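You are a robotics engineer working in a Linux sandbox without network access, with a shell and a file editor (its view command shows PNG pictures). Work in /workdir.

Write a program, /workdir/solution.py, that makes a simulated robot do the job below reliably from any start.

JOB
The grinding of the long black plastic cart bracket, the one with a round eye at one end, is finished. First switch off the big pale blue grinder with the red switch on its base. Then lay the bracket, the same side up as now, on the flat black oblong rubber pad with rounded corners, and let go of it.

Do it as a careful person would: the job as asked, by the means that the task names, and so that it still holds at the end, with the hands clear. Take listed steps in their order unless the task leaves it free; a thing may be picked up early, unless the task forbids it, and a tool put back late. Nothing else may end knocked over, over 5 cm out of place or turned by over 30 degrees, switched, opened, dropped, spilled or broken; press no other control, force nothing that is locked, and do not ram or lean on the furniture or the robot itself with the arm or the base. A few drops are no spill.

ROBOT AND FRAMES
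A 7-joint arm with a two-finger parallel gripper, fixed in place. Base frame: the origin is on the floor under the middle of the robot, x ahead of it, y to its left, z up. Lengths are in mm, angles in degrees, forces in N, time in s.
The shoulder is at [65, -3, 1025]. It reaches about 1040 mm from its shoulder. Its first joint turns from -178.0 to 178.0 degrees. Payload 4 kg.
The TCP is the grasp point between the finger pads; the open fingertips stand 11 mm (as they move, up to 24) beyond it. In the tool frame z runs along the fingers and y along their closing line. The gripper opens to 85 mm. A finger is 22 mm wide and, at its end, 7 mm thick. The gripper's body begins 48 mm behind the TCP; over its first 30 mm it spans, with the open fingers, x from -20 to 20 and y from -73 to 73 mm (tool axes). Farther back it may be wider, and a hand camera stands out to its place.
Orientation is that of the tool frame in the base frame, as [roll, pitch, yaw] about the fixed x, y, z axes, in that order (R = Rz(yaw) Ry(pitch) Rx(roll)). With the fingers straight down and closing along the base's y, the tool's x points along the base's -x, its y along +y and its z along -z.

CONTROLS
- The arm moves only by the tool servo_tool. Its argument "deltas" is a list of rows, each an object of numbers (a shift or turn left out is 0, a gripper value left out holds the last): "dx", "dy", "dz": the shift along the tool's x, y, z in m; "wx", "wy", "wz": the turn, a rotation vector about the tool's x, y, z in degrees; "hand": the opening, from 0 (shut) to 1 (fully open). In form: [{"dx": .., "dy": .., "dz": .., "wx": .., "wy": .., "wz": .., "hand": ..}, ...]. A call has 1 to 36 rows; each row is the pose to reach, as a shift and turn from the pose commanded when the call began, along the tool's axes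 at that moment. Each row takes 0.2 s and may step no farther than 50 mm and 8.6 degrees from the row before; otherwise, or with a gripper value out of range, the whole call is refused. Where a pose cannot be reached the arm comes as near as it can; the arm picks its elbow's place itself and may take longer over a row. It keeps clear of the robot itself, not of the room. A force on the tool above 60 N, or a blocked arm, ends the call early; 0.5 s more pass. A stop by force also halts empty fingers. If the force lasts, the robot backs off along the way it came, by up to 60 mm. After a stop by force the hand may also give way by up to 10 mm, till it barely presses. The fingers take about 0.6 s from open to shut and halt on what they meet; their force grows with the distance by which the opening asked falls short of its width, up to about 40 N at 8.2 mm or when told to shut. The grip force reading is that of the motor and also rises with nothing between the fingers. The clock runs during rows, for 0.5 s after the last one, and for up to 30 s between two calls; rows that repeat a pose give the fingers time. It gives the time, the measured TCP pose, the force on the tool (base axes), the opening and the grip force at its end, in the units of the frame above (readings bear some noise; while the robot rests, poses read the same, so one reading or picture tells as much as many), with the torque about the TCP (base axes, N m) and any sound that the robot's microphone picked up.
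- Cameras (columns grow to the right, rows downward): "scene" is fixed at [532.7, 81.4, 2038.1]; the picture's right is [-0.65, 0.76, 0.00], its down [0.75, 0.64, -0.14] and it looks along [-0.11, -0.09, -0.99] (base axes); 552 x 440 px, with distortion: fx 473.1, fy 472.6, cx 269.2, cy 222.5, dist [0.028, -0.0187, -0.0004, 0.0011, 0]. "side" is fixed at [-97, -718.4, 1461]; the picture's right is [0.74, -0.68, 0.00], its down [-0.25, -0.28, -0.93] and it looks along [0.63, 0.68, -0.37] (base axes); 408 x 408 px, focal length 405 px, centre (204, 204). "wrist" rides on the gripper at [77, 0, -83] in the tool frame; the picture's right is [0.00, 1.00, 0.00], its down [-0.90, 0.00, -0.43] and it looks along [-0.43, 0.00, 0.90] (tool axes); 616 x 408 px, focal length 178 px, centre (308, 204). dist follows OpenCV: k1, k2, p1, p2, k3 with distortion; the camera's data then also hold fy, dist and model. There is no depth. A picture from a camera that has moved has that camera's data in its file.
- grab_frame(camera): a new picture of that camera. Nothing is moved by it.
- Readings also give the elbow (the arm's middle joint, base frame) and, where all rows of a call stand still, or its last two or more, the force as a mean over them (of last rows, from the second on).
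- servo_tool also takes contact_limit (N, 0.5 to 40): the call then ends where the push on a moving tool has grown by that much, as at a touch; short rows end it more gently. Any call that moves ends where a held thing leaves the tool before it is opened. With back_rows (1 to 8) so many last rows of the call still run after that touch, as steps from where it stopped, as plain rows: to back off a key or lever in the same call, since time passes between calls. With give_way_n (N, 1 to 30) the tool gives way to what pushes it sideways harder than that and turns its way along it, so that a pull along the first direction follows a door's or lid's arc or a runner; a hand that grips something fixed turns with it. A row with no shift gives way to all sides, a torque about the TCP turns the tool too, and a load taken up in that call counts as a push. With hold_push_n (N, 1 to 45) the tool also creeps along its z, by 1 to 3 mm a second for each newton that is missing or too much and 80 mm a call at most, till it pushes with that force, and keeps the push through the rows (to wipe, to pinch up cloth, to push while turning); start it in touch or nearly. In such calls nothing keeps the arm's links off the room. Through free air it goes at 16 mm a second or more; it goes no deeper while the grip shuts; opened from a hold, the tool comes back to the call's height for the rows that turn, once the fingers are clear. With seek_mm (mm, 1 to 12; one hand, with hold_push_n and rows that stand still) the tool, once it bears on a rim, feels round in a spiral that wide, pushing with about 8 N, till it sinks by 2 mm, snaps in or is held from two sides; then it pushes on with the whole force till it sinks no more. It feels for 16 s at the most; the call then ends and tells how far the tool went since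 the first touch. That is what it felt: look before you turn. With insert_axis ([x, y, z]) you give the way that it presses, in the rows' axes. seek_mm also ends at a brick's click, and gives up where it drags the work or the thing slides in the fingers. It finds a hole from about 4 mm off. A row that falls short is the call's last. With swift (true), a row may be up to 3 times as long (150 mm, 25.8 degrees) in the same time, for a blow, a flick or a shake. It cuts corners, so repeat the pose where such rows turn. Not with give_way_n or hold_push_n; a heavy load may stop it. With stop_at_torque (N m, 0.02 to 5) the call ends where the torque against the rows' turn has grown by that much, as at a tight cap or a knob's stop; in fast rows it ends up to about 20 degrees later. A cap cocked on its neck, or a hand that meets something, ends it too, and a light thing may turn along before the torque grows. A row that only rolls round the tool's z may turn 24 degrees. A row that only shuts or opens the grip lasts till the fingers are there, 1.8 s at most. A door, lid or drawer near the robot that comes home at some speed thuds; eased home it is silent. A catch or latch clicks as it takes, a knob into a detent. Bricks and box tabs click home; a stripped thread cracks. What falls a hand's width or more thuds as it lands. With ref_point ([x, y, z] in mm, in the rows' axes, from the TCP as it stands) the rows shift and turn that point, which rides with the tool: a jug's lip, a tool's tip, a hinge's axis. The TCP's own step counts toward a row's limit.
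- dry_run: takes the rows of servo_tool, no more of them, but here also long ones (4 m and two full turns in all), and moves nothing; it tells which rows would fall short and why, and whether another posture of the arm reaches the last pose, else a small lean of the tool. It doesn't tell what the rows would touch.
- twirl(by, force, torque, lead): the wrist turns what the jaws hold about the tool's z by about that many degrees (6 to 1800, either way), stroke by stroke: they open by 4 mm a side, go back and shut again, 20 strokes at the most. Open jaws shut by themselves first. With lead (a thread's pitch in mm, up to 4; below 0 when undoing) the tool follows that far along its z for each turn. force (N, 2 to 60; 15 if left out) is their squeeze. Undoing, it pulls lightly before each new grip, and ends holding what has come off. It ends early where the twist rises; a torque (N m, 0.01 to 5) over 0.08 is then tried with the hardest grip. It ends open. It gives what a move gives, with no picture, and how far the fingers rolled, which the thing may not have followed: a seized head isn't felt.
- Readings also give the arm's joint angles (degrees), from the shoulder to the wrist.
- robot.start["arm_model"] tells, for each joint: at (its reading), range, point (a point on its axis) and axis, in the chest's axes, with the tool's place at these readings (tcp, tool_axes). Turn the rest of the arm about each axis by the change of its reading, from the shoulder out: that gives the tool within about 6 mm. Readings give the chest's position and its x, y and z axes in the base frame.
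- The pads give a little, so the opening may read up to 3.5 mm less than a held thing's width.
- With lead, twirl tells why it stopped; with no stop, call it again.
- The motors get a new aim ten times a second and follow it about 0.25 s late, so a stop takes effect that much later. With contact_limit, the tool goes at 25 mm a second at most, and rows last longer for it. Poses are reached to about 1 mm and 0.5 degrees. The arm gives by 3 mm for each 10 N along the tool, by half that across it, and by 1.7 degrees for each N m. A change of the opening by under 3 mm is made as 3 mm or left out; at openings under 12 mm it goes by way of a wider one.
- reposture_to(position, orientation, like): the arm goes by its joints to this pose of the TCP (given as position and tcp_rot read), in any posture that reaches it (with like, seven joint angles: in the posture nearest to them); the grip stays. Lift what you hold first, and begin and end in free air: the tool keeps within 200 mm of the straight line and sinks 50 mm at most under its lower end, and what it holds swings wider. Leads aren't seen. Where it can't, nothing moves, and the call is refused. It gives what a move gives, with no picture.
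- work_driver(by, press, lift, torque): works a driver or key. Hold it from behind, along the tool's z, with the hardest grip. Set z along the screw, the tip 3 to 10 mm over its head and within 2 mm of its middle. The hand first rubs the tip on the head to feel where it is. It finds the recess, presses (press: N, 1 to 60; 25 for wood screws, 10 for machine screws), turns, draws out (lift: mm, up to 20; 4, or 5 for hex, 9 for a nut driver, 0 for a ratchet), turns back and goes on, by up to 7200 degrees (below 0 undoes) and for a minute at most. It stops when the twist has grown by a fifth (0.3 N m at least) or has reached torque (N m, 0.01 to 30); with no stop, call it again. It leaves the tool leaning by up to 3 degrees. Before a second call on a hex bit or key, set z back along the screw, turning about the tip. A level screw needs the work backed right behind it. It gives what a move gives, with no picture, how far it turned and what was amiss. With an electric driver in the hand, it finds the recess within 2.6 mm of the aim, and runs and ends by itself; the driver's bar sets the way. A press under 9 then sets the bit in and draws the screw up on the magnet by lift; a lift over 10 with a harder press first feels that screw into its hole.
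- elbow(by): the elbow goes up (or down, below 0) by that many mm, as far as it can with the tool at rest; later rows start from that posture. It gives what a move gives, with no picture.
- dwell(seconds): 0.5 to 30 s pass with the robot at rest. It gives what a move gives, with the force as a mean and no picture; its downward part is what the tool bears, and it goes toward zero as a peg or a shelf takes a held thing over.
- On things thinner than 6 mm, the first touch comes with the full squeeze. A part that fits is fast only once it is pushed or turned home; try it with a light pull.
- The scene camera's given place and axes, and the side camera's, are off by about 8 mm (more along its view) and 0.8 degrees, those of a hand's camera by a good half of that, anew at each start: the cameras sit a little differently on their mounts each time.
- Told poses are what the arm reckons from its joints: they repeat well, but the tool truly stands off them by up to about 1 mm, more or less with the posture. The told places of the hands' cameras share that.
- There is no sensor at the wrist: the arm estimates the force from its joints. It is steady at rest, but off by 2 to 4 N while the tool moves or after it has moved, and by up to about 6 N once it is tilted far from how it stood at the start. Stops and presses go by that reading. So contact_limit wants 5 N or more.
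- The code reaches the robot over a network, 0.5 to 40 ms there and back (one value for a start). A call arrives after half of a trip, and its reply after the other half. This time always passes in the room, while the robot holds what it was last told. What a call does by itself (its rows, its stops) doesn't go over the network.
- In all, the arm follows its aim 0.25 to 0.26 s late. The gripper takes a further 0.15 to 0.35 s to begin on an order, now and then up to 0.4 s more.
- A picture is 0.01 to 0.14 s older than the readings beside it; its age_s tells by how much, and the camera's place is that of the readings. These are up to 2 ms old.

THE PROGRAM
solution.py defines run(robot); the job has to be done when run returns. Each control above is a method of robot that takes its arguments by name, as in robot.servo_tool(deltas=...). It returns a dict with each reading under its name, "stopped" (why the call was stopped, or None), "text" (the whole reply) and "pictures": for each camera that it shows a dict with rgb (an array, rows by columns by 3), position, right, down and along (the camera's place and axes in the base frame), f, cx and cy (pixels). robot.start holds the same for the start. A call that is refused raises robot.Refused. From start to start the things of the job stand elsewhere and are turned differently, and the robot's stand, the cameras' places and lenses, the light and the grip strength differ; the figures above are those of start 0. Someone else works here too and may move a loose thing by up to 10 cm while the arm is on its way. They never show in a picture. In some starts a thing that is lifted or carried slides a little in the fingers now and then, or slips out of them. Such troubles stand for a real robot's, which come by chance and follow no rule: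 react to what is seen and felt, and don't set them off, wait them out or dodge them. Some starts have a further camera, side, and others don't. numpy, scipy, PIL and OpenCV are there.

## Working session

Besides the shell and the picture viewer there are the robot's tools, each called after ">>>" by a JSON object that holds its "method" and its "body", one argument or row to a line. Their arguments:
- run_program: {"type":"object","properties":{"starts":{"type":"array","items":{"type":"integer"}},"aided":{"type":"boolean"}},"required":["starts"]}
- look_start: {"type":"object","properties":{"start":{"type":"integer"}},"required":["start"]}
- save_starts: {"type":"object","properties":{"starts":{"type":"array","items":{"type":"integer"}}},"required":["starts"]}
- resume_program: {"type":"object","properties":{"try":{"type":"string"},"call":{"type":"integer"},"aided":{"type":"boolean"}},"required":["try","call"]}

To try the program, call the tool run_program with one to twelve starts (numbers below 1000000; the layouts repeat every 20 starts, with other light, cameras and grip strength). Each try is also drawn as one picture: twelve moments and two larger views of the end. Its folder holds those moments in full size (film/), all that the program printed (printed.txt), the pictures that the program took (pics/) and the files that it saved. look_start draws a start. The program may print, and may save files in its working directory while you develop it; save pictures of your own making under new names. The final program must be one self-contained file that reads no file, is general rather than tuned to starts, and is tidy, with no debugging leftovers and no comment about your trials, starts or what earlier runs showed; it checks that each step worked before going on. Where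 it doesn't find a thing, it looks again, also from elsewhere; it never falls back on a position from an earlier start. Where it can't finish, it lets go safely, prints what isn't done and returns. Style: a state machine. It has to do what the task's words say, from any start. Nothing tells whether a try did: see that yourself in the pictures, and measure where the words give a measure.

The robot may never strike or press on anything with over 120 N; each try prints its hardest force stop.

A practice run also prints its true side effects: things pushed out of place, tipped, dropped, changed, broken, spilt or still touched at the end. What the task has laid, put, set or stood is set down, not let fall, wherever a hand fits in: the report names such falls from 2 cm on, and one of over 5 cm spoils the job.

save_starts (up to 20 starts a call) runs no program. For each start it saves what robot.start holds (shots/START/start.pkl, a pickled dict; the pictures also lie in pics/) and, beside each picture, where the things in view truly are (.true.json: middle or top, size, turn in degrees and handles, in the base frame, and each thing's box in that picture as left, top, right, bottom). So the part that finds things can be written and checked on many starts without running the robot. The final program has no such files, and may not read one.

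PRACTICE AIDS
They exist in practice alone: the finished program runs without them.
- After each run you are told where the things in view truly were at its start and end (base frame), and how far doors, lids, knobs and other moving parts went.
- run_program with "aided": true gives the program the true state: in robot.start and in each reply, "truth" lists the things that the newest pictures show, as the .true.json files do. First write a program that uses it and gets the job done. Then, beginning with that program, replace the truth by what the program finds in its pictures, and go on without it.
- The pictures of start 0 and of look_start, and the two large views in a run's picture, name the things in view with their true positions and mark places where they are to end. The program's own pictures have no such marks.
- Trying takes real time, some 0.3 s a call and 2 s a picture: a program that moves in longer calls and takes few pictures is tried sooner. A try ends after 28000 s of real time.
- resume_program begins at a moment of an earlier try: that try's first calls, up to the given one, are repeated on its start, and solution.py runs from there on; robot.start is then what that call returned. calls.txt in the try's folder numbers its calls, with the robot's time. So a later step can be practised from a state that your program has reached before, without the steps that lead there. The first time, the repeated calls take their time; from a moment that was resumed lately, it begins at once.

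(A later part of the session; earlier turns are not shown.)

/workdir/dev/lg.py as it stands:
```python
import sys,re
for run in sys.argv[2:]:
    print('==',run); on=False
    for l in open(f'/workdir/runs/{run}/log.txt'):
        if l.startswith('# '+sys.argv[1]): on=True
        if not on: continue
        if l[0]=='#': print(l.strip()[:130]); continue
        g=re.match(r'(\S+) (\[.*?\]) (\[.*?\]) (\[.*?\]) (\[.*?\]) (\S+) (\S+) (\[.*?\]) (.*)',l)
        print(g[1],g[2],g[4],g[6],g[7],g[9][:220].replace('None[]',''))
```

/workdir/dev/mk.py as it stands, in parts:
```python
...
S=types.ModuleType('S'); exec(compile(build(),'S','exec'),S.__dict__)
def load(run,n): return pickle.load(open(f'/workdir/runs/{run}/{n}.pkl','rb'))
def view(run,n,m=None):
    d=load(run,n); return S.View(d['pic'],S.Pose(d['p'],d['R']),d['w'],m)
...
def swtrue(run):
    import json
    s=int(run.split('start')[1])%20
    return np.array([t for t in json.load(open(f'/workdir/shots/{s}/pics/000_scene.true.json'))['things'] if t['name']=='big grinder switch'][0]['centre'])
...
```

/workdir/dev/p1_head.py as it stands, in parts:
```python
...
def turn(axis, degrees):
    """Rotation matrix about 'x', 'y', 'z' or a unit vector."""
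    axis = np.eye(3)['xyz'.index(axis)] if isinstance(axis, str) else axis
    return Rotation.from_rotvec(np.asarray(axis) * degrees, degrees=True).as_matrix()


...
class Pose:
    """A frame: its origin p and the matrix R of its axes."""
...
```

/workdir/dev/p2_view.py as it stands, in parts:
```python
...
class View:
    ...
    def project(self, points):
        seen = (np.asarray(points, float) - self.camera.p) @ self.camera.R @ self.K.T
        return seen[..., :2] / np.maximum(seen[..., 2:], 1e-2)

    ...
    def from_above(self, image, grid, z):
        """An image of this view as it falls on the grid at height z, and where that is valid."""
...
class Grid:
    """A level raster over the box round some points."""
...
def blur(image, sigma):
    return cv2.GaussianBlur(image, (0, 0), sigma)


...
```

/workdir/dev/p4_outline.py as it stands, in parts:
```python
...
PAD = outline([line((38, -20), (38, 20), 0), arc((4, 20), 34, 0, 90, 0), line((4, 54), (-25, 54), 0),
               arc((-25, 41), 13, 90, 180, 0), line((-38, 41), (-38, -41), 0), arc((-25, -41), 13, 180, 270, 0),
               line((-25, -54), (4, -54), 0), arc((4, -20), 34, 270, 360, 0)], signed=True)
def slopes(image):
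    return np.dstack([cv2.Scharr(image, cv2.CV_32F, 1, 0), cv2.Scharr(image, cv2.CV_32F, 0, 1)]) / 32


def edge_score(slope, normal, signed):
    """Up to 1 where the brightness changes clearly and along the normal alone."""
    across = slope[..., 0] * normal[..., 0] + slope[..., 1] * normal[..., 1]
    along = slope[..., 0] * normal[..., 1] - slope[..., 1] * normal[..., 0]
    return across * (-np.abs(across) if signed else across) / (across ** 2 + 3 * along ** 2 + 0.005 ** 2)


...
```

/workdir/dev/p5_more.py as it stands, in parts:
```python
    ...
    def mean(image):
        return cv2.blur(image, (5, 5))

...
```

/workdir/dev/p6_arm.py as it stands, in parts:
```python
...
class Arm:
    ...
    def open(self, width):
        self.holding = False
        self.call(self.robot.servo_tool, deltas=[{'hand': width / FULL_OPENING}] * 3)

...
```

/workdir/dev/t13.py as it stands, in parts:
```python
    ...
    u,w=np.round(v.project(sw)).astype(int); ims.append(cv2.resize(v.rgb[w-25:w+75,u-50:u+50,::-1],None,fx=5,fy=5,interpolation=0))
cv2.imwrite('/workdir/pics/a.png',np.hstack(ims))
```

>>> {"method": "run_program", "body": {
  "starts": [12,16,11,13,14,15]
}}

```text
start 12: the program ran to its end; ended at 92 s after 73 calls; force stops 0; side effects: none; picture: runs/008_start12/film.png
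truly, at the start (base frame, mm): big grinder switch middle [573.0, 225.0, 952.0], turned to 25.0 degrees (shut -25.0, open 25.0); cracked cart bracket middle [525.0, 21.0, 1053.0], turned -90.0 degrees; rubber pad middle [578.0, -321.0, 908.0], turned -49.0 degrees; big grinder right eye shield middle [661.0, 20.0, 1199.0], turned to 160.0 degrees (shut -48.0, open 160.0); coarse grinding wheel middle [670.0, 20.0, 1062.0], turned to 128631.5 degrees (shut 0.0, open 360.0); backing pad middle [585.0, -22.0, 912.0], turned -90.0 degrees; drill bit middle [548.0, -181.0, 902.0], turned 6.0 degrees; drill bit middle [550.0, -187.0, 902.0], turned 6.0 degrees; drill bit middle [551.0, -194.0, 902.0], turned 6.0 degrees; drill bit middle [552.0, -201.0, 902.0], turned 6.0 degrees; drill bit middle [553.0, -207.0, 902.0], turned 6.0 degrees; drill bit middle [554.0, -214.0, 902.0], turned 6.0 degrees; drill bit middle [556.0, -220.0, 902.0], turned 6.0 degrees
truly, at the end (base frame, mm): big grinder switch middle [573.0, 225.0, 942.0], turned to -24.9 degrees (shut -25.0, open 25.0); cracked cart bracket middle [577.0, -326.0, 935.0], turned -100.0 degrees; rubber pad middle [578.0, -321.0, 908.0], turned -49.0 degrees; drill bit middle [556.0, -220.0, 902.0], turned 6.0 degrees; drill bit middle [554.0, -214.0, 902.0], turned 6.0 degrees; drill bit middle [553.0, -207.0, 902.0], turned 6.0 degrees; drill bit middle [552.0, -201.0, 902.0], turned 6.0 degrees; drill bit middle [551.0, -194.0, 902.0], turned 6.0 degrees; drill bit middle [550.0, -187.0, 902.0], turned 6.0 degrees; drill bit middle [548.0, -181.0, 902.0], turned 6.0 degrees; shallow tin middle [670.0, -194.0, 915.0], turned -90.0 degrees; washer middle [682.0, -192.0, 905.0], turned -149.0 degrees; hex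 nut middle [686.0, -179.0, 909.0], turned -165.0 degrees; steel shim middle [735.0, -320.0, 901.0], turned -66.0 degrees; brass cap middle [724.0, -139.0, 904.0], turned -90.0 degrees; backing pad middle [585.0, -22.0, 912.0], turned -90.0 degrees
truly, parts that move: big grinder switch turns from -25 (shut) to 25 (open) degrees: 25 at the start, -24.9 to 25 on the way, -24.9 at the end; big grinder right eye shield turns from -48 (shut) to 160 (open) degrees: 160 at the start, 160 to 160 on the way, 160 at the end; coarse grinding wheel turns from 0 (shut) to 360 (open) degrees: 128632 at the start, 128632 to 1.14535e+06 on the way, 1.14535e+06 at the end; big grinder left eye shield turns from -48 (shut) to 160 (open) degrees: -48 at the start, -48 to -48 on the way, -48 at the end; fine grinding wheel turns from 0 (shut) to 360 (open) degrees: 294099 at the start, 294099 to 1.1237e+06 on the way, 1.1237e+06 at the end; small grinder right eye shield turns from -48 (shut) to 160 (open) degrees: 160 at the start, 160 to 160 on the way, 160 at the end; small grinding wheel turns from 0 (shut) to 360 (open) degrees: 0 at the start, 0 to 0 on the way, 0 at the end
Done.

start 16: the program ran to its end; ended at 104 s after 73 calls; force stops 0; side effects: none; picture: runs/008_start16/film.png
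truly, at the start (base frame, mm): big grinder switch middle [573.0, 225.0, 952.0], turned to 25.0 degrees (shut -25.0, open 25.0); cracked cart bracket middle [525.0, 21.0, 1053.0], turned -90.0 degrees; rubber pad middle [627.0, -411.0, 908.0], turned -90.0 degrees; drill bit middle [548.0, -181.0, 902.0], turned 6.0 degrees; drill bit middle [550.0, -187.0, 902.0], turned 6.0 degrees; drill bit middle [551.0, -194.0, 902.0], turned 6.0 degrees; drill bit middle [552.0, -201.0, 902.0], turned 6.0 degrees; drill bit middle [553.0, -207.0, 902.0], turned 6.0 degrees; drill bit middle [554.0, -214.0, 902.0], turned 6.0 degrees; drill bit middle [556.0, -220.0, 902.0], turned 6.0 degrees; big grinder right eye shield middle [661.0, 20.0, 1199.0], turned to 160.0 degrees (shut -48.0, open 160.0)
truly, at the end (base frame, mm): big grinder switch middle [573.0, 225.0, 942.0], turned to -24.9 degrees (shut -25.0, open 25.0); cracked cart bracket middle [619.0, -401.0, 935.0], turned -105.0 degrees; rubber pad middle [626.0, -411.0, 908.0], turned -90.0 degrees; drill bit middle [556.0, -220.0, 902.0], turned 6.0 degrees; drill bit middle [554.0, -214.0, 902.0], turned 6.0 degrees; drill bit middle [553.0, -207.0, 902.0], turned 6.0 degrees; drill bit middle [552.0, -201.0, 902.0], turned 6.0 degrees; drill bit middle [551.0, -194.0, 902.0], turned 6.0 degrees; drill bit middle [550.0, -187.0, 902.0], turned 6.0 degrees; drill bit middle [548.0, -181.0, 902.0], turned 6.0 degrees; hex nut middle [661.0, -202.0, 909.0], turned 17.0 degrees; tin can middle [749.0, -424.0, 967.0], turned -90.0 degrees; welding rod stub middle [744.0, -425.0, 941.0], turned -81.0 degrees; shallow tin middle [670.0, -194.0, 915.0], turned -90.0 degrees; steel shim middle [735.0, -320.0, 901.0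], turned -66.0 degrees; welding rod stub middle [748.0, -425.0, 939.0], turned -89.0 degrees
truly, parts that move: big grinder switch turns from -25 (shut) to 25 (open) degrees: 25 at the start, -24.9 to 25 on the way, -24.9 at the end; big grinder right eye shield turns from -48 (shut) to 160 (open) degrees: 160 at the start, 160 to 160 on the way, 160 at the end; big grinder left eye shield turns from -48 (shut) to 160 (open) degrees: -48 at the start, -48 to -48 on the way, -48 at the end; coarse grinding wheel turns from 0 (shut) to 360 (open) degrees: 432917 at the start, 432917 to 1.31644e+06 on the way, 1.31644e+06 at the end; fine grinding wheel turns from 0 (shut) to 360 (open) degrees: 493171 at the start, 493171 to 1.30629e+06 on the way, 1.30629e+06 at the end; small grinder right eye shield turns from -48 (shut) to 160 (open) degrees: 160 at the start, 160 to 160 on the way, 160 at the end; small grinding wheel turns from 0 (shut) to 360 (open) degrees: 0 at the start, 0 to 0 on the way, 0 at the end
Done.

start 11: the program ran to its end; ended at 101 s after 73 calls; force stops 0; side effects: none; picture: runs/008_start11/film.png
truly, at the start (base frame, mm): big grinder switch middle [573.0, 225.0, 952.0], turned to 25.0 degrees (shut -25.0, open 25.0); cracked cart bracket middle [525.0, 21.0, 1053.0], turned -90.0 degrees; rubber pad middle [574.0, -413.0, 908.0], turned -74.0 degrees; big grinder right eye shield middle [661.0, 20.0, 1199.0], turned to 160.0 degrees (shut -48.0, open 160.0); drill bit middle [548.0, -181.0, 902.0], turned 6.0 degrees; drill bit middle [550.0, -187.0, 902.0], turned 6.0 degrees; coarse grinding wheel middle [670.0, 20.0, 1062.0], turned to 131126.4 degrees (shut 0.0, open 360.0); drill bit middle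 [551.0, -194.0, 902.0], turned 6.0 degrees; drill bit middle [552.0, -201.0, 902.0], turned 6.0 degrees; drill bit middle [553.0, -207.0, 902.0], turned 6.0 degrees; drill bit middle [554.0, -214.0, 902.0], turned 6.0 degrees; drill bit middle [556.0, -220.0, 902.0], turned 6.0 degrees; backing pad middle [585.0, -22.0, 912.0], turned -90.0 degrees; hex nut middle [661.0, -202.0, 909.0], turned 17.0 degrees
truly, at the end (base frame, mm): big grinder switch middle [573.0, 225.0, 942.0], turned to -24.9 degrees (shut -25.0, open 25.0); cracked cart bracket middle [576.0, -416.0, 935.0], turned -90.0 degrees; rubber pad middle [574.0, -413.0, 908.0], turned -74.0 degrees; drill bit middle [556.0, -220.0, 902.0], turned 6.0 degrees; drill bit middle [554.0, -214.0, 902.0], turned 6.0 degrees; drill bit middle [553.0, -207.0, 902.0], turned 6.0 degrees; drill bit middle [552.0, -201.0, 902.0], turned 6.0 degrees; drill bit middle [551.0, -194.0, 902.0], turned 6.0 degrees; drill bit middle [550.0, -187.0, 902.0], turned 6.0 degrees; drill bit middle [548.0, -181.0, 902.0], turned 6.0 degrees; hex nut middle [661.0, -202.0, 909.0], turned 17.0 degrees; tin can middle [749.0, -424.0, 967.0], turned -90.0 degrees; welding rod stub middle [744.0, -425.0, 941.0], turned -81.0 degrees; shallow tin middle [670.0, -194.0, 915.0], turned -90.0 degrees; wide tape roll middle [651.0, -557.0, 946.0], turned -90.0 degrees; welding rod stub middle [748.0, -425.0, 939.0], turned -89.0 degrees
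truly, parts that move: big grinder switch turns from -25 (shut) to 25 (open) degrees: 25 at the start, -24.9 to 25 on the way, -24.9 at the end; big grinder right eye shield turns from -48 (shut) to 160 (open) degrees: 160 at the start, 160 to 160 on the way, 160 at the end; coarse grinding wheel turns from 0 (shut) to 360 (open) degrees: 131126 at the start, 131126 to 1.30041e+06 on the way, 1.30041e+06 at the end; big grinder left eye shield turns from -48 (shut) to 160 (open) degrees: -48 at the start, -48 to -48 on the way, -48 at the end; fine grinding wheel turns from 0 (shut) to 360 (open) degrees: 515193 at the start, 515193 to 1.28221e+06 on the way, 1.28221e+06 at the end; small grinder right eye shield turns from -48 (shut) to 160 (open) degrees: 160 at the start, 160 to 160 on the way, 160 at the end; small grinding wheel turns from 0 (shut) to 360 (open) degrees: 0 at the start, 0 to 0 on the way, 0 at the end
Done.

start 13: the program ran to its end; ended at 104 s after 73 calls; force stops 0; side effects: none; picture: runs/008_start13/film.png
truly, at the start (base frame, mm): big grinder switch middle [523.0, 225.0, 952.0], turned to 25.0 degrees (shut -25.0, open 25.0); cracked cart bracket middle [475.0, 21.0, 1053.0], turned -90.0 degrees; rubber pad middle [531.0, -345.0, 908.0], turned 157.0 degrees; big grinder right eye shield middle [611.0, 20.0, 1199.0], turned to 160.0 degrees (shut -48.0, open 160.0); drill bit middle [498.0, -181.0, 902.0], turned 6.0 degrees; drill bit middle [500.0, -187.0, 902.0], turned 6.0 degrees; drill bit middle [501.0, -194.0, 902.0], turned 6.0 degrees; drill bit middle [502.0, -200.0, 902.0], turned 6.0 degrees; drill bit middle [503.0, -207.0, 902.0], turned 6.0 degrees; drill bit middle [504.0, -214.0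, 902.0], turned 6.0 degrees; drill bit middle [506.0, -220.0, 902.0], turned 6.0 degrees; coarse grinding wheel middle [620.0, 20.0, 1062.0], turned to 127384.0 degrees (shut 0.0, open 360.0); backing pad middle [535.0, -21.0, 912.0], turned -90.0 degrees; hex nut middle [611.0, -202.0, 909.0], turned 17.0 degrees; shallow tin middle [620.0, -194.0, 915.0], turned -90.0 degrees; hex nut middle [636.0, -179.0, 909.0], turned -165.0 degrees
truly, at the end (base frame, mm): big grinder switch middle [523.0, 225.0, 942.0], turned to -24.9 degrees (shut -25.0, open 25.0); cracked cart bracket middle [530.0, -349.0, 935.0], turned -90.0 degrees; rubber pad middle [531.0, -345.0, 908.0], turned 157.0 degrees; drill bit middle [506.0, -220.0, 902.0], turned 6.0 degrees; drill bit middle [504.0, -214.0, 902.0], turned 6.0 degrees; drill bit middle [503.0, -207.0, 902.0], turned 6.0 degrees; drill bit middle [502.0, -200.0, 902.0], turned 6.0 degrees; drill bit middle [501.0, -194.0, 902.0], turned 6.0 degrees; drill bit middle [500.0, -187.0, 902.0], turned 6.0 degrees; drill bit middle [498.0, -181.0, 902.0], turned 6.0 degrees; hex nut middle [611.0, -202.0, 909.0], turned 17.0 degrees; shallow tin middle [620.0, -194.0, 915.0], turned -90.0 degrees; washer middle [632.0, -191.0, 905.0], turned -149.0 degrees; hex nut middle [636.0, -179.0, 909.0], turned -165.0 degrees; steel shim middle [686.0, -320.0, 901.0], turned -66.0 degrees; tin can middle [699.0, -424.0, 967.0], turned -90.0 degrees
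truly, parts that move: big grinder switch turns from -25 (shut) to 25 (open) degrees: 25 at the start, -24.9 to 25 on the way, -24.9 at the end; big grinder right eye shield turns from -48 (shut) to 160 (open) degrees: 160 at the start, 160 to 160 on the way, 160 at the end; coarse grinding wheel turns from 0 (shut) to 360 (open) degrees: 127384 at the start, 127384 to 1.32018e+06 on the way, 1.32018e+06 at the end; big grinder left eye shield turns from -48 (shut) to 160 (open) degrees: -48 at the start, -48 to -48 on the way, -48 at the end; fine grinding wheel turns from 0 (shut) to 360 (open) degrees: 478004 at the start, 478004 to 1.30977e+06 on the way, 1.30977e+06 at the end; small grinder right eye shield turns from -48 (shut) to 160 (open) degrees: 160 at the start, 160 to 160 on the way, 160 at the end; small grinding wheel turns from 0 (shut) to 360 (open) degrees: 0 at the start, 0 to 0 on the way, 0 at the end
Done.

start 14: the program ran to its end; ended at 96 s after 73 calls; force stops 0; side effects: none; picture: runs/008_start14/film.png
truly, at the start (base frame, mm): big grinder switch middle [573.0, 275.0, 952.0], turned to 25.0 degrees (shut -25.0, open 25.0); cracked cart bracket middle [525.0, 71.0, 1053.0], turned -90.0 degrees; rubber pad middle [559.0, -290.0, 908.0], turned -10.0 degrees; big grinder right eye shield middle [661.0, 70.0, 1199.0], turned to 160.0 degrees (shut -48.0, open 160.0); big grinder left eye shield middle [563.0, 520.0, 1145.0], turned to -48.0 degrees (shut -48.0, open 160.0); coarse grinding wheel middle [670.0, 70.0, 1062.0], turned to 128007.7 degrees (shut 0.0, open 360.0); backing pad middle [585.0, 28.0, 912.0], turned -90.0 degrees; fine grinding wheel middle [670.0, 520.0, 1062.0], turned to 128007.7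 degrees (shut 0.0, open 360.0)
truly, at the end (base frame, mm): big grinder switch middle [573.0, 275.0, 942.0], turned to -24.9 degrees (shut -25.0, open 25.0); cracked cart bracket middle [558.0, -297.0, 935.0], turned -111.0 degrees; rubber pad middle [559.0, -290.0, 908.0], turned -10.0 degrees; drill bit middle [556.0, -170.0, 902.0], turned 6.0 degrees; drill bit middle [554.0, -164.0, 902.0], turned 6.0 degrees; drill bit middle [553.0, -157.0, 902.0], turned 6.0 degrees; drill bit middle [552.0, -151.0, 902.0], turned 6.0 degrees; drill bit middle [551.0, -144.0, 902.0], turned 6.0 degrees; drill bit middle [550.0, -137.0, 902.0], turned 6.0 degrees; drill bit middle [548.0, -131.0, 902.0], turned 6.0 degrees; hex nut middle [661.0, -152.0, 909.0], turned 17.0 degrees; shallow tin middle [670.0, -144.0, 915.0], turned -90.0 degrees; washer middle [682.0, -142.0, 905.0], turned -149.0 degrees; hex nut middle [686.0, -129.0, 909.0], turned -165.0 degrees; steel shim middle [735.0, -270.0, 901.0], turned -66.0 degrees; tin can middle [749.0, -374.0, 967.0], turned -90.0 degrees
truly, parts that move: big grinder switch turns from -25 (shut) to 25 (open) degrees: 25 at the start, -24.9 to 25 on the way, -24.9 at the end; big grinder right eye shield turns from -48 (shut) to 160 (open) degrees: 160 at the start, 160 to 160 on the way, 160 at the end; big grinder left eye shield turns from -48 (shut) to 160 (open) degrees: -48 at the start, -48 to -48 on the way, -48 at the end; coarse grinding wheel turns from 0 (shut) to 360 (open) degrees: 128008 at the start, 128008 to 1.15422e+06 on the way, 1.15422e+06 at the end; fine grinding wheel turns from 0 (shut) to 360 (open) degrees: 128008 at the start, 128008 to 1.14093e+06 on the way, 1.14093e+06 at the end; small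 grinding wheel turns from 0 (shut) to 360 (open) degrees: 0 at the start, 0 to 0 on the way, 0 at the end; small grinder right eye shield turns from -48 (shut) to 160 (open) degrees: 160 at the start, 160 to 160 on the way, 160 at the end
Done.

start 15: the program ran to its end; ended at 110 s after 73 calls; force stops 0; side effects: none; picture: runs/008_start15/film.png
truly, at the start (base frame, mm): big grinder switch middle [573.0, 275.0, 952.0], turned to 25.0 degrees (shut -25.0, open 25.0); cracked cart bracket middle [525.0, 71.0, 1053.0], turned -90.0 degrees; rubber pad middle [616.0, -281.0, 908.0], turned -7.0 degrees; big grinder right eye shield middle [661.0, 70.0, 1199.0], turned to 160.0 degrees (shut -48.0, open 160.0); drill bit middle [548.0, -131.0, 902.0], turned 6.0 degrees; drill bit middle [550.0, -137.0, 902.0], turned 6.0 degrees; drill bit middle [551.0, -144.0, 902.0], turned 6.0 degrees; drill bit middle [552.0, -151.0, 902.0], turned 6.0 degrees; drill bit middle [553.0, -157.0, 902.0], turned 6.0 degrees; drill bit middle [554.0, -164.0, 902.0], turned 6.0 degrees; drill bit middle [556.0, -170.0, 902.0], turned 6.0 degrees; coarse grinding wheel middle [670.0, 70.0, 1062.0], turned to 129463.1 degrees (shut 0.0, open 360.0)
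truly, at the end (base frame, mm): big grinder switch middle [573.0, 275.0, 942.0], turned to -24.9 degrees (shut -25.0, open 25.0); cracked cart bracket middle [615.0, -288.0, 935.0], turned -90.0 degrees; rubber pad middle [616.0, -281.0, 908.0], turned -7.0 degrees; drill bit middle [556.0, -170.0, 902.0], turned 6.0 degrees; drill bit middle [554.0, -164.0, 902.0], turned 6.0 degrees; drill bit middle [553.0, -157.0, 902.0], turned 6.0 degrees; drill bit middle [552.0, -151.0, 902.0], turned 6.0 degrees; drill bit middle [551.0, -144.0, 902.0], turned 6.0 degrees; drill bit middle [550.0, -137.0, 902.0], turned 6.0 degrees; drill bit middle [548.0, -131.0, 902.0], turned 6.0 degrees; hex nut middle [661.0, -152.0, 909.0], turned 17.0 degrees; shallow tin middle [670.0, -144.0, 915.0], turned -90.0 degrees; washer middle [682.0, -142.0, 905.0], turned -149.0 degrees; hex nut middle [686.0, -129.0, 909.0], turned -165.0 degrees; steel shim middle [735.0, -270.0, 901.0], turned -66.0 degrees; tin can middle [749.0, -374.0, 967.0], turned -90.0 degrees
truly, parts that move: big grinder switch turns from -25 (shut) to 25 (open) degrees: 25 at the start, -24.9 to 25 on the way, -24.9 at the end; big grinder right eye shield turns from -48 (shut) to 160 (open) degrees: 160 at the start, 160 to 160 on the way, 160 at the end; coarse grinding wheel turns from 0 (shut) to 360 (open) degrees: 129463 at the start, 129463 to 1.41974e+06 on the way, 1.41974e+06 at the end; big grinder left eye shield turns from -48 (shut) to 160 (open) degrees: -48 at the start, -48 to -48 on the way, -48 at the end; fine grinding wheel turns from 0 (shut) to 360 (open) degrees: 543031 at the start, 543031 to 1.14363e+06 on the way, 1.14363e+06 at the end; small grinding wheel turns from 0 (shut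) to 360 (open) degrees: 0 at the start, 0 to 0 on the way, 0 at the end; small grinder right eye shield turns from -48 (shut) to 160 (open) degrees: 160 at the start, 160 to 160 on the way, 160 at the end
Done.
```

```bash
cd /workdir/dev; cat > sm.py <<'E'
import sys,re,glob
for run in sorted(glob.glob(f'/workdir/runs/{sys.argv[1]}_start*')):
    L=open(run+'/log.txt').read().split('\n'); out=[]
    for l in L:
        if l.startswith('# STATE'): out.append(l[8:].replace('find_','f_').replace('_switch','')[:9])
        elif re.match('# (locate|refine)',l): out.append(l.split()[2][0]+l.split()[3][1:])
        elif l.startswith('# seat'): out.append('s'+l.split()[2][1:]+'/'+l.split()[-1])
        elif l.startswith('# place') and out[-1][0]=='p': out.append('y%d c%s'%(float(l.split()[-5])-90,l.split()[-1]))
        elif l.startswith('# switch_sized'): out.append(str(re.findall(r'\], (\d+)\)',l)))
        elif l.startswith('# calibrate None'): out.append('CALNONE')
        elif 'out of reach' in l: out.append('REACH')
        elif 'thud' in l: out.append('THUD')
    J=[eval(re.findall(r'\[[^\]]*\]',l)[4]) for l in L if l[:1].isdigit()][2:]
    import numpy as np; J=np.array(J)
    print(run.split('/')[-1],' '.join(out).replace("'",''),'| j2',J[:,1].min(),'j4',J[:,3].min(),J[:,3].max(),'j6',abs(J[:,5]).max(),'j7',J[:,6].min(),J[:,6].max())
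E
python3 sm.py 008
cat > tp.py <<'E'
from mk import *
import re
ims=[]
for run in sorted(glob.glob(f'/workdir/runs/{sys.argv[1]}_start*'))[:8]:
    run=run.split('/')[-1]; n=len(glob.glob(f'/workdir/runs/{run}/v*.pkl')); d=load(run,'v%02d'%(n-2)); v=view(run,'v%02d'%(n-2),d['m']); sw=swtrue(run)
    pts=np.load(f'/workdir/runs/{run}/tops.npy')
    g=S.Grid([sw+[-110,-850,0],sw+[270,-330,0]],0,1.0); im,_=v.from_above(v.rgb,g,930); im=(im[:,:,::-1]*0.9).astype(np.uint8)
    for p in pts[np.argsort(pts[:,2])]:
        h=p[2]-900; col=(0,255,0) if h<45 else (0,255,255) if h<100 else (0,0,255)
        cv2.circle(im,tuple(map(int,p[:2]-g.origin)),1,col,-1)
    cv2.putText(im,run,(5,20),0,0.6,(255,255,0),1); ims.append(im)
while len(ims)%2: ims.append(ims[0]*0)
k=len(ims)//2
cv2.imwrite('/workdir/pics/a.png',np.vstack([np.hstack(ims[:k]),np.hstack(ims[k:])]))
E
python3 tp.py 008
```

```text
008_start11 f_grinder calibrate inspect [135] press inspect [310] leave f_pad p.75 f_bracket b.91 grasp b.89 lift aim s.72/0.6 p.65 y0 c0.1 set_down s.77/2.1 check_res b.92 p.81 | j2 -18.6 j4 51.8 138.1 j6 109.7 j7 -141.1 125.6
008_start12 f_grinder calibrate inspect [153] press inspect [325] leave f_pad p.80 f_bracket b.91 grasp b.89 lift aim s.93/0.4 p.68 y-10 c0.2 set_down s.93/0.2 check_res b.93 p.78 | j2 -19.0 j4 53.1 137.1 j6 109.6 j7 -141.3 122.0
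008_start13 f_grinder calibrate inspect [143] press inspect [320] leave f_pad p.86 f_bracket b.88 grasp b.89 lift aim s.93/0.5 p.85 y0 c0.0 set_down s.93/0.5 check_res b.92 p.82 | j2 -19.0 j4 65.5 142.5 j6 108.3 j7 -145.2 121.8
008_start14 f_grinder calibrate inspect [156] press inspect [328] leave f_pad p.85 f_bracket b.88 grasp b.88 lift aim s.92/0.6 p.78 y-20 c0.4 set_down s.92/0.4 check_res b.90 p.86 | j2 -18.7 j4 53.7 134.3 j6 111.3 j7 -136.6 147.4
008_start15 f_grinder calibrate inspect [144] press inspect [329] leave f_pad p.91 f_bracket b.91 grasp b.91 lift aim s.90/0.3 p.87 y0 c3.0 set_down s.91/0.7 check_res b.94 p.92 | j2 -18.6 j4 56.1 135.4 j6 111.0 j7 -139.5 120.9
008_start16 f_grinder calibrate inspect [157] press inspect [323] leave f_pad p.93 f_bracket b.90 grasp b.89 lift aim s.91/1.8 p.92 y-15 c10.2 set_down s.89/1.7 check_res b.90 p.93 | j2 -19.1 j4 40.4 136.8 j6 109.6 j7 -141.5 123.0
```

View /workdir/pics/a.png

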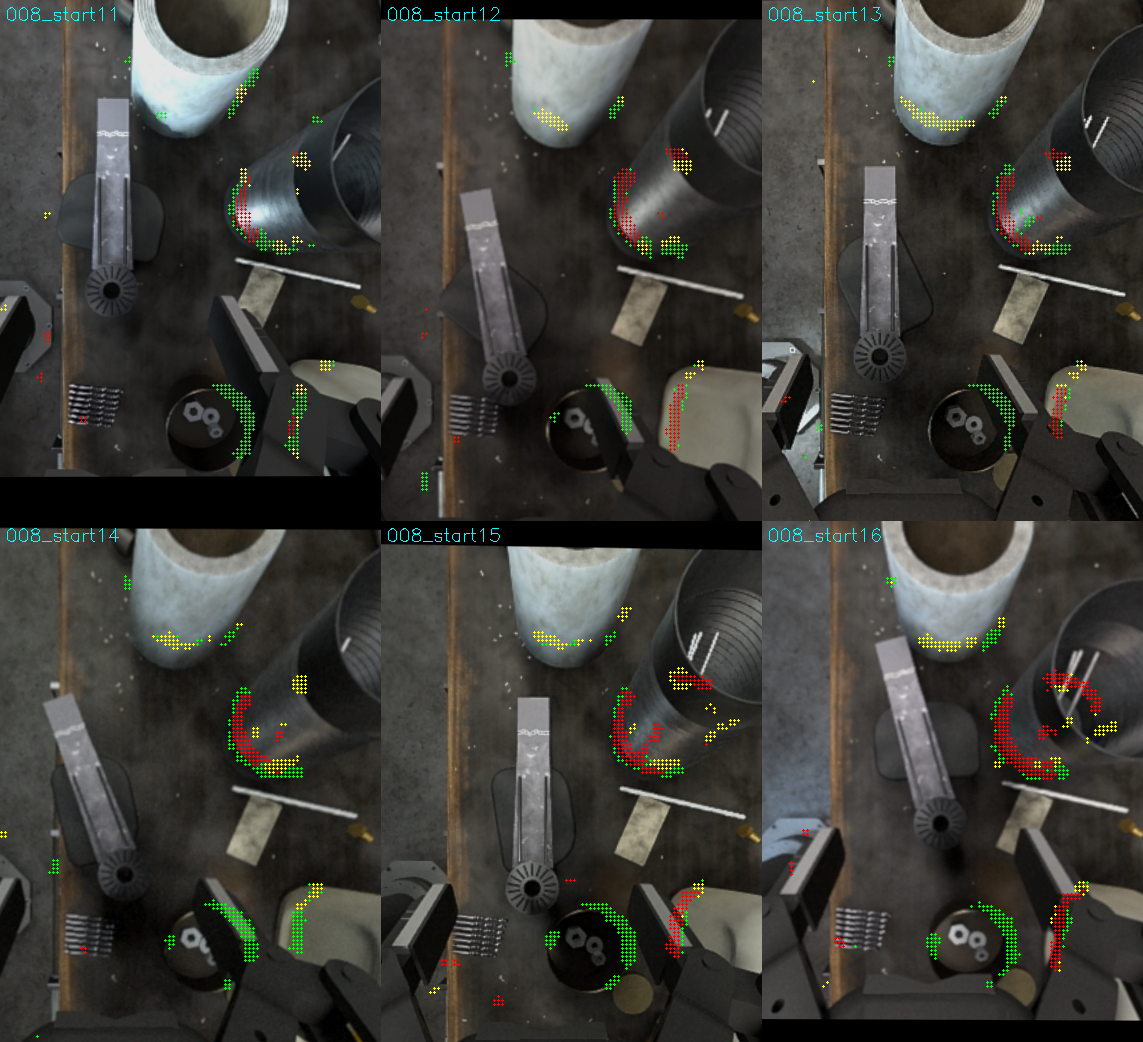

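View /workdir/runs/008_start16/film.png

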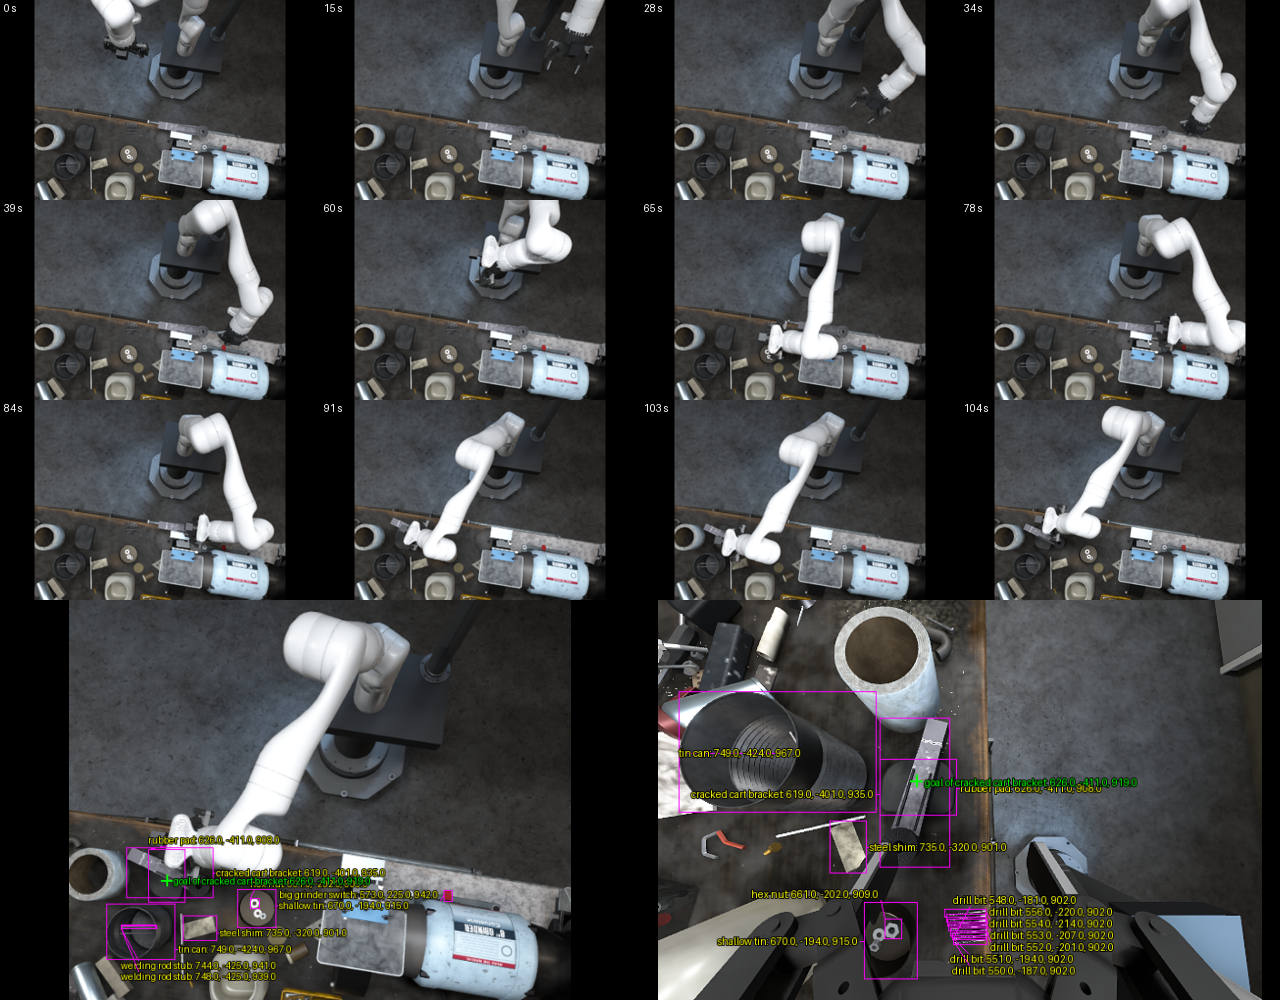

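```bash
cd /workdir/dev; python3 lg.py STATE 008_start13 >/dev/null; grep -n "" ../runs/008_start13/log.txt | python3 -c "
import sys,re
for l in sys.stdin:
    if '# STATE' in l: print(l.strip()); continue
    g=re.findall(r'\[[^\]]*\]',l)
    if '#' not in l and (eval(g[4])[3]>128 or abs(eval(g[4])[5])>100): print(g[0],g[4])"
cat > t15.py <<'E'
from mk import *
acc=[]
ds=np.arange(-4,4.1,0.5)
for run in sorted(glob.glob('/workdir/runs/008*')):
    run=run.split('/')[-1]
    V=[view(run,'v%02d'%i,load(run,'v%02d'%i)['m']) for i in (11,12,13,14)]
    import re
    l=[l for l in open(f'/workdir/runs/{run}/log.txt') if l.startswith('# locate pad')][0]
    p=eval(re.search(r'\[.*\]',l)[0]); P=S.Pose(p,S.turn('z',float(l.split()[-3])))
    for v in V:
        f=np.dstack([S.slopes(S.blur(v.tinted,0.7)),v.free]).astype(np.float32); row=[]
        for d in ds:
            pts=P(S.PAD.points+d*S.PAD.normals); px=v.project(pts); way=v.project(pts+np.cross(S.UP,S.PAD.normals)@P.R.T)-px
            n=way[:,::-1]*(-1,1)/np.linalg.norm(way,axis=1,keepdims=True)
            sm=cv2.remap(f,px[None].astype(np.float32),None,1)[0]
            row.append(np.where(sm[:,2]>.9,S.edge_score(sm,n,True),np.nan))
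        acc.append(row)
m=np.nanmean(acc,0); w=np.maximum(m-0.6*m.max(0),0); off=(w*ds[:,None]).sum(0)/w.sum(0)
for p,n,o,a,b in list(zip(S.PAD.points,S.PAD.normals,off,m[8],m.max(0)))[::2]: print((p+o*n)[:2].round(1),round(o,1),round(a,2),round(b,2),end=' | ')
print(m[8].mean(),m.max(0).mean())
E
python3 t15.py
```

```text
1:# STATE find_grinder
[299.7, -181.2, 1250.2] [-0.4, 0.0, 37.4, 68.7, 0.0, 111.2, -142.2]
12:# STATE calibrate_camera
[403.8, 195.9, 1045.1] [5.5, -12.9, -20.8, 142.5, 47.4, -5.7, 55.3]
22:# STATE inspect_switch
29:# STATE press_switch
37:# STATE inspect_switch
44:# STATE leave_switch
[293.0, -104.6, 1250.0] [-19.7, -9.7, -23.5, 84.2, 27.1, 104.7, -86.3]
[293.0, -105.9, 1250.0] [-19.8, -9.5, -23.5, 84.1, 27.1, 104.9, -86.7]
49:# STATE find_pad
59:# STATE find_bracket
[442.7, 49.0, 1139.9] [6.2, 19.5, -32.1, 76.3, 34.6, 105.0, -124.8]
[428.1, 120.0, 1125.9] [16.4, 23.5, -32.3, 73.5, 33.4, 108.3, -134.5]
66:# STATE grasp
[428.6, 120.7, 1126.2] [16.4, 23.6, -32.4, 73.3, 33.3, 108.3, -134.5]
[475.7, 75.4, 1115.7] [9.5, 26.0, -32.0, 71.7, 36.7, 105.1, -127.6]
75:# STATE lift
80:# STATE aim
86:# STATE set_down
96:# STATE check_result
[ 39.2 -17.8] 1.2 0.86 0.93 | [39.1 -8.9] 1.1 0.9 0.94 | [39.5  0. ] 1.5 0.83 0.91 | [39.7  8.9] 1.7 0.62 0.82 | [38.9 17.8] 0.9 0.81 0.84 | [37.4 27.3] 0.1 0.94 0.94 | [33.4 36.1] -0.5 0.97 0.97 | [27.1 43.1] -1.3 0.96 0.98 | [19.8 49. ] -1.0 0.97 0.97 | [11.  52.2] -1.0 0.95 0.97 | [ 1.6 53.6] -0.4 0.97 0.97 | [-8.1 53.8] -0.2 0.96 0.96 | [-17.8  53.8] -0.2 0.95 0.95 | [-27.1  54. ] 0.2 0.89 0.89 | [-35.  51.] 1.1 0.87 0.93 | [-38.8  43.2] 1.0 0.88 0.92 | [-39.3  33.8] 1.3 0.9 0.95 | [-39.1  24.1] 1.1 0.94 0.97 | [-39.2  14.5] 1.2 0.94 0.97 | [-39.8   4.8] 1.8 0.76 0.92 | [-39.8  -4.8] 1.8 0.76 0.94 | [-39.4 -14.5] 1.4 0.81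 0.93 | [-39.6 -24.1] 1.6 0.78 0.92 | [-39.5 -33.8] 1.5 0.82 0.93 | [-37.7 -43. ] -0.2 0.81 0.81 | [-33.5 -49.5] -1.0 0.62 0.66 | [-26.8 -52.4] -1.5 0.71 0.77 | [-17.8 -52.7] -1.3 0.73 0.77 | [ -8.1 -53.7] -0.3 0.74 0.74 | [  1.6 -54.6] 0.6 0.72 0.76 | [ 11.3 -53.7] 0.5 0.86 0.86 | [ 20.9 -50.9] 1.2 0.87 0.89 | [ 29.2 -45.2] 1.7 0.78 0.85 | [ 35.1 -37. ] 1.5 0.84 0.89 | [ 38.4 -27.5] 1.2 0.88 0.93 | 0.8492733342076976 0.8978900971474225
```

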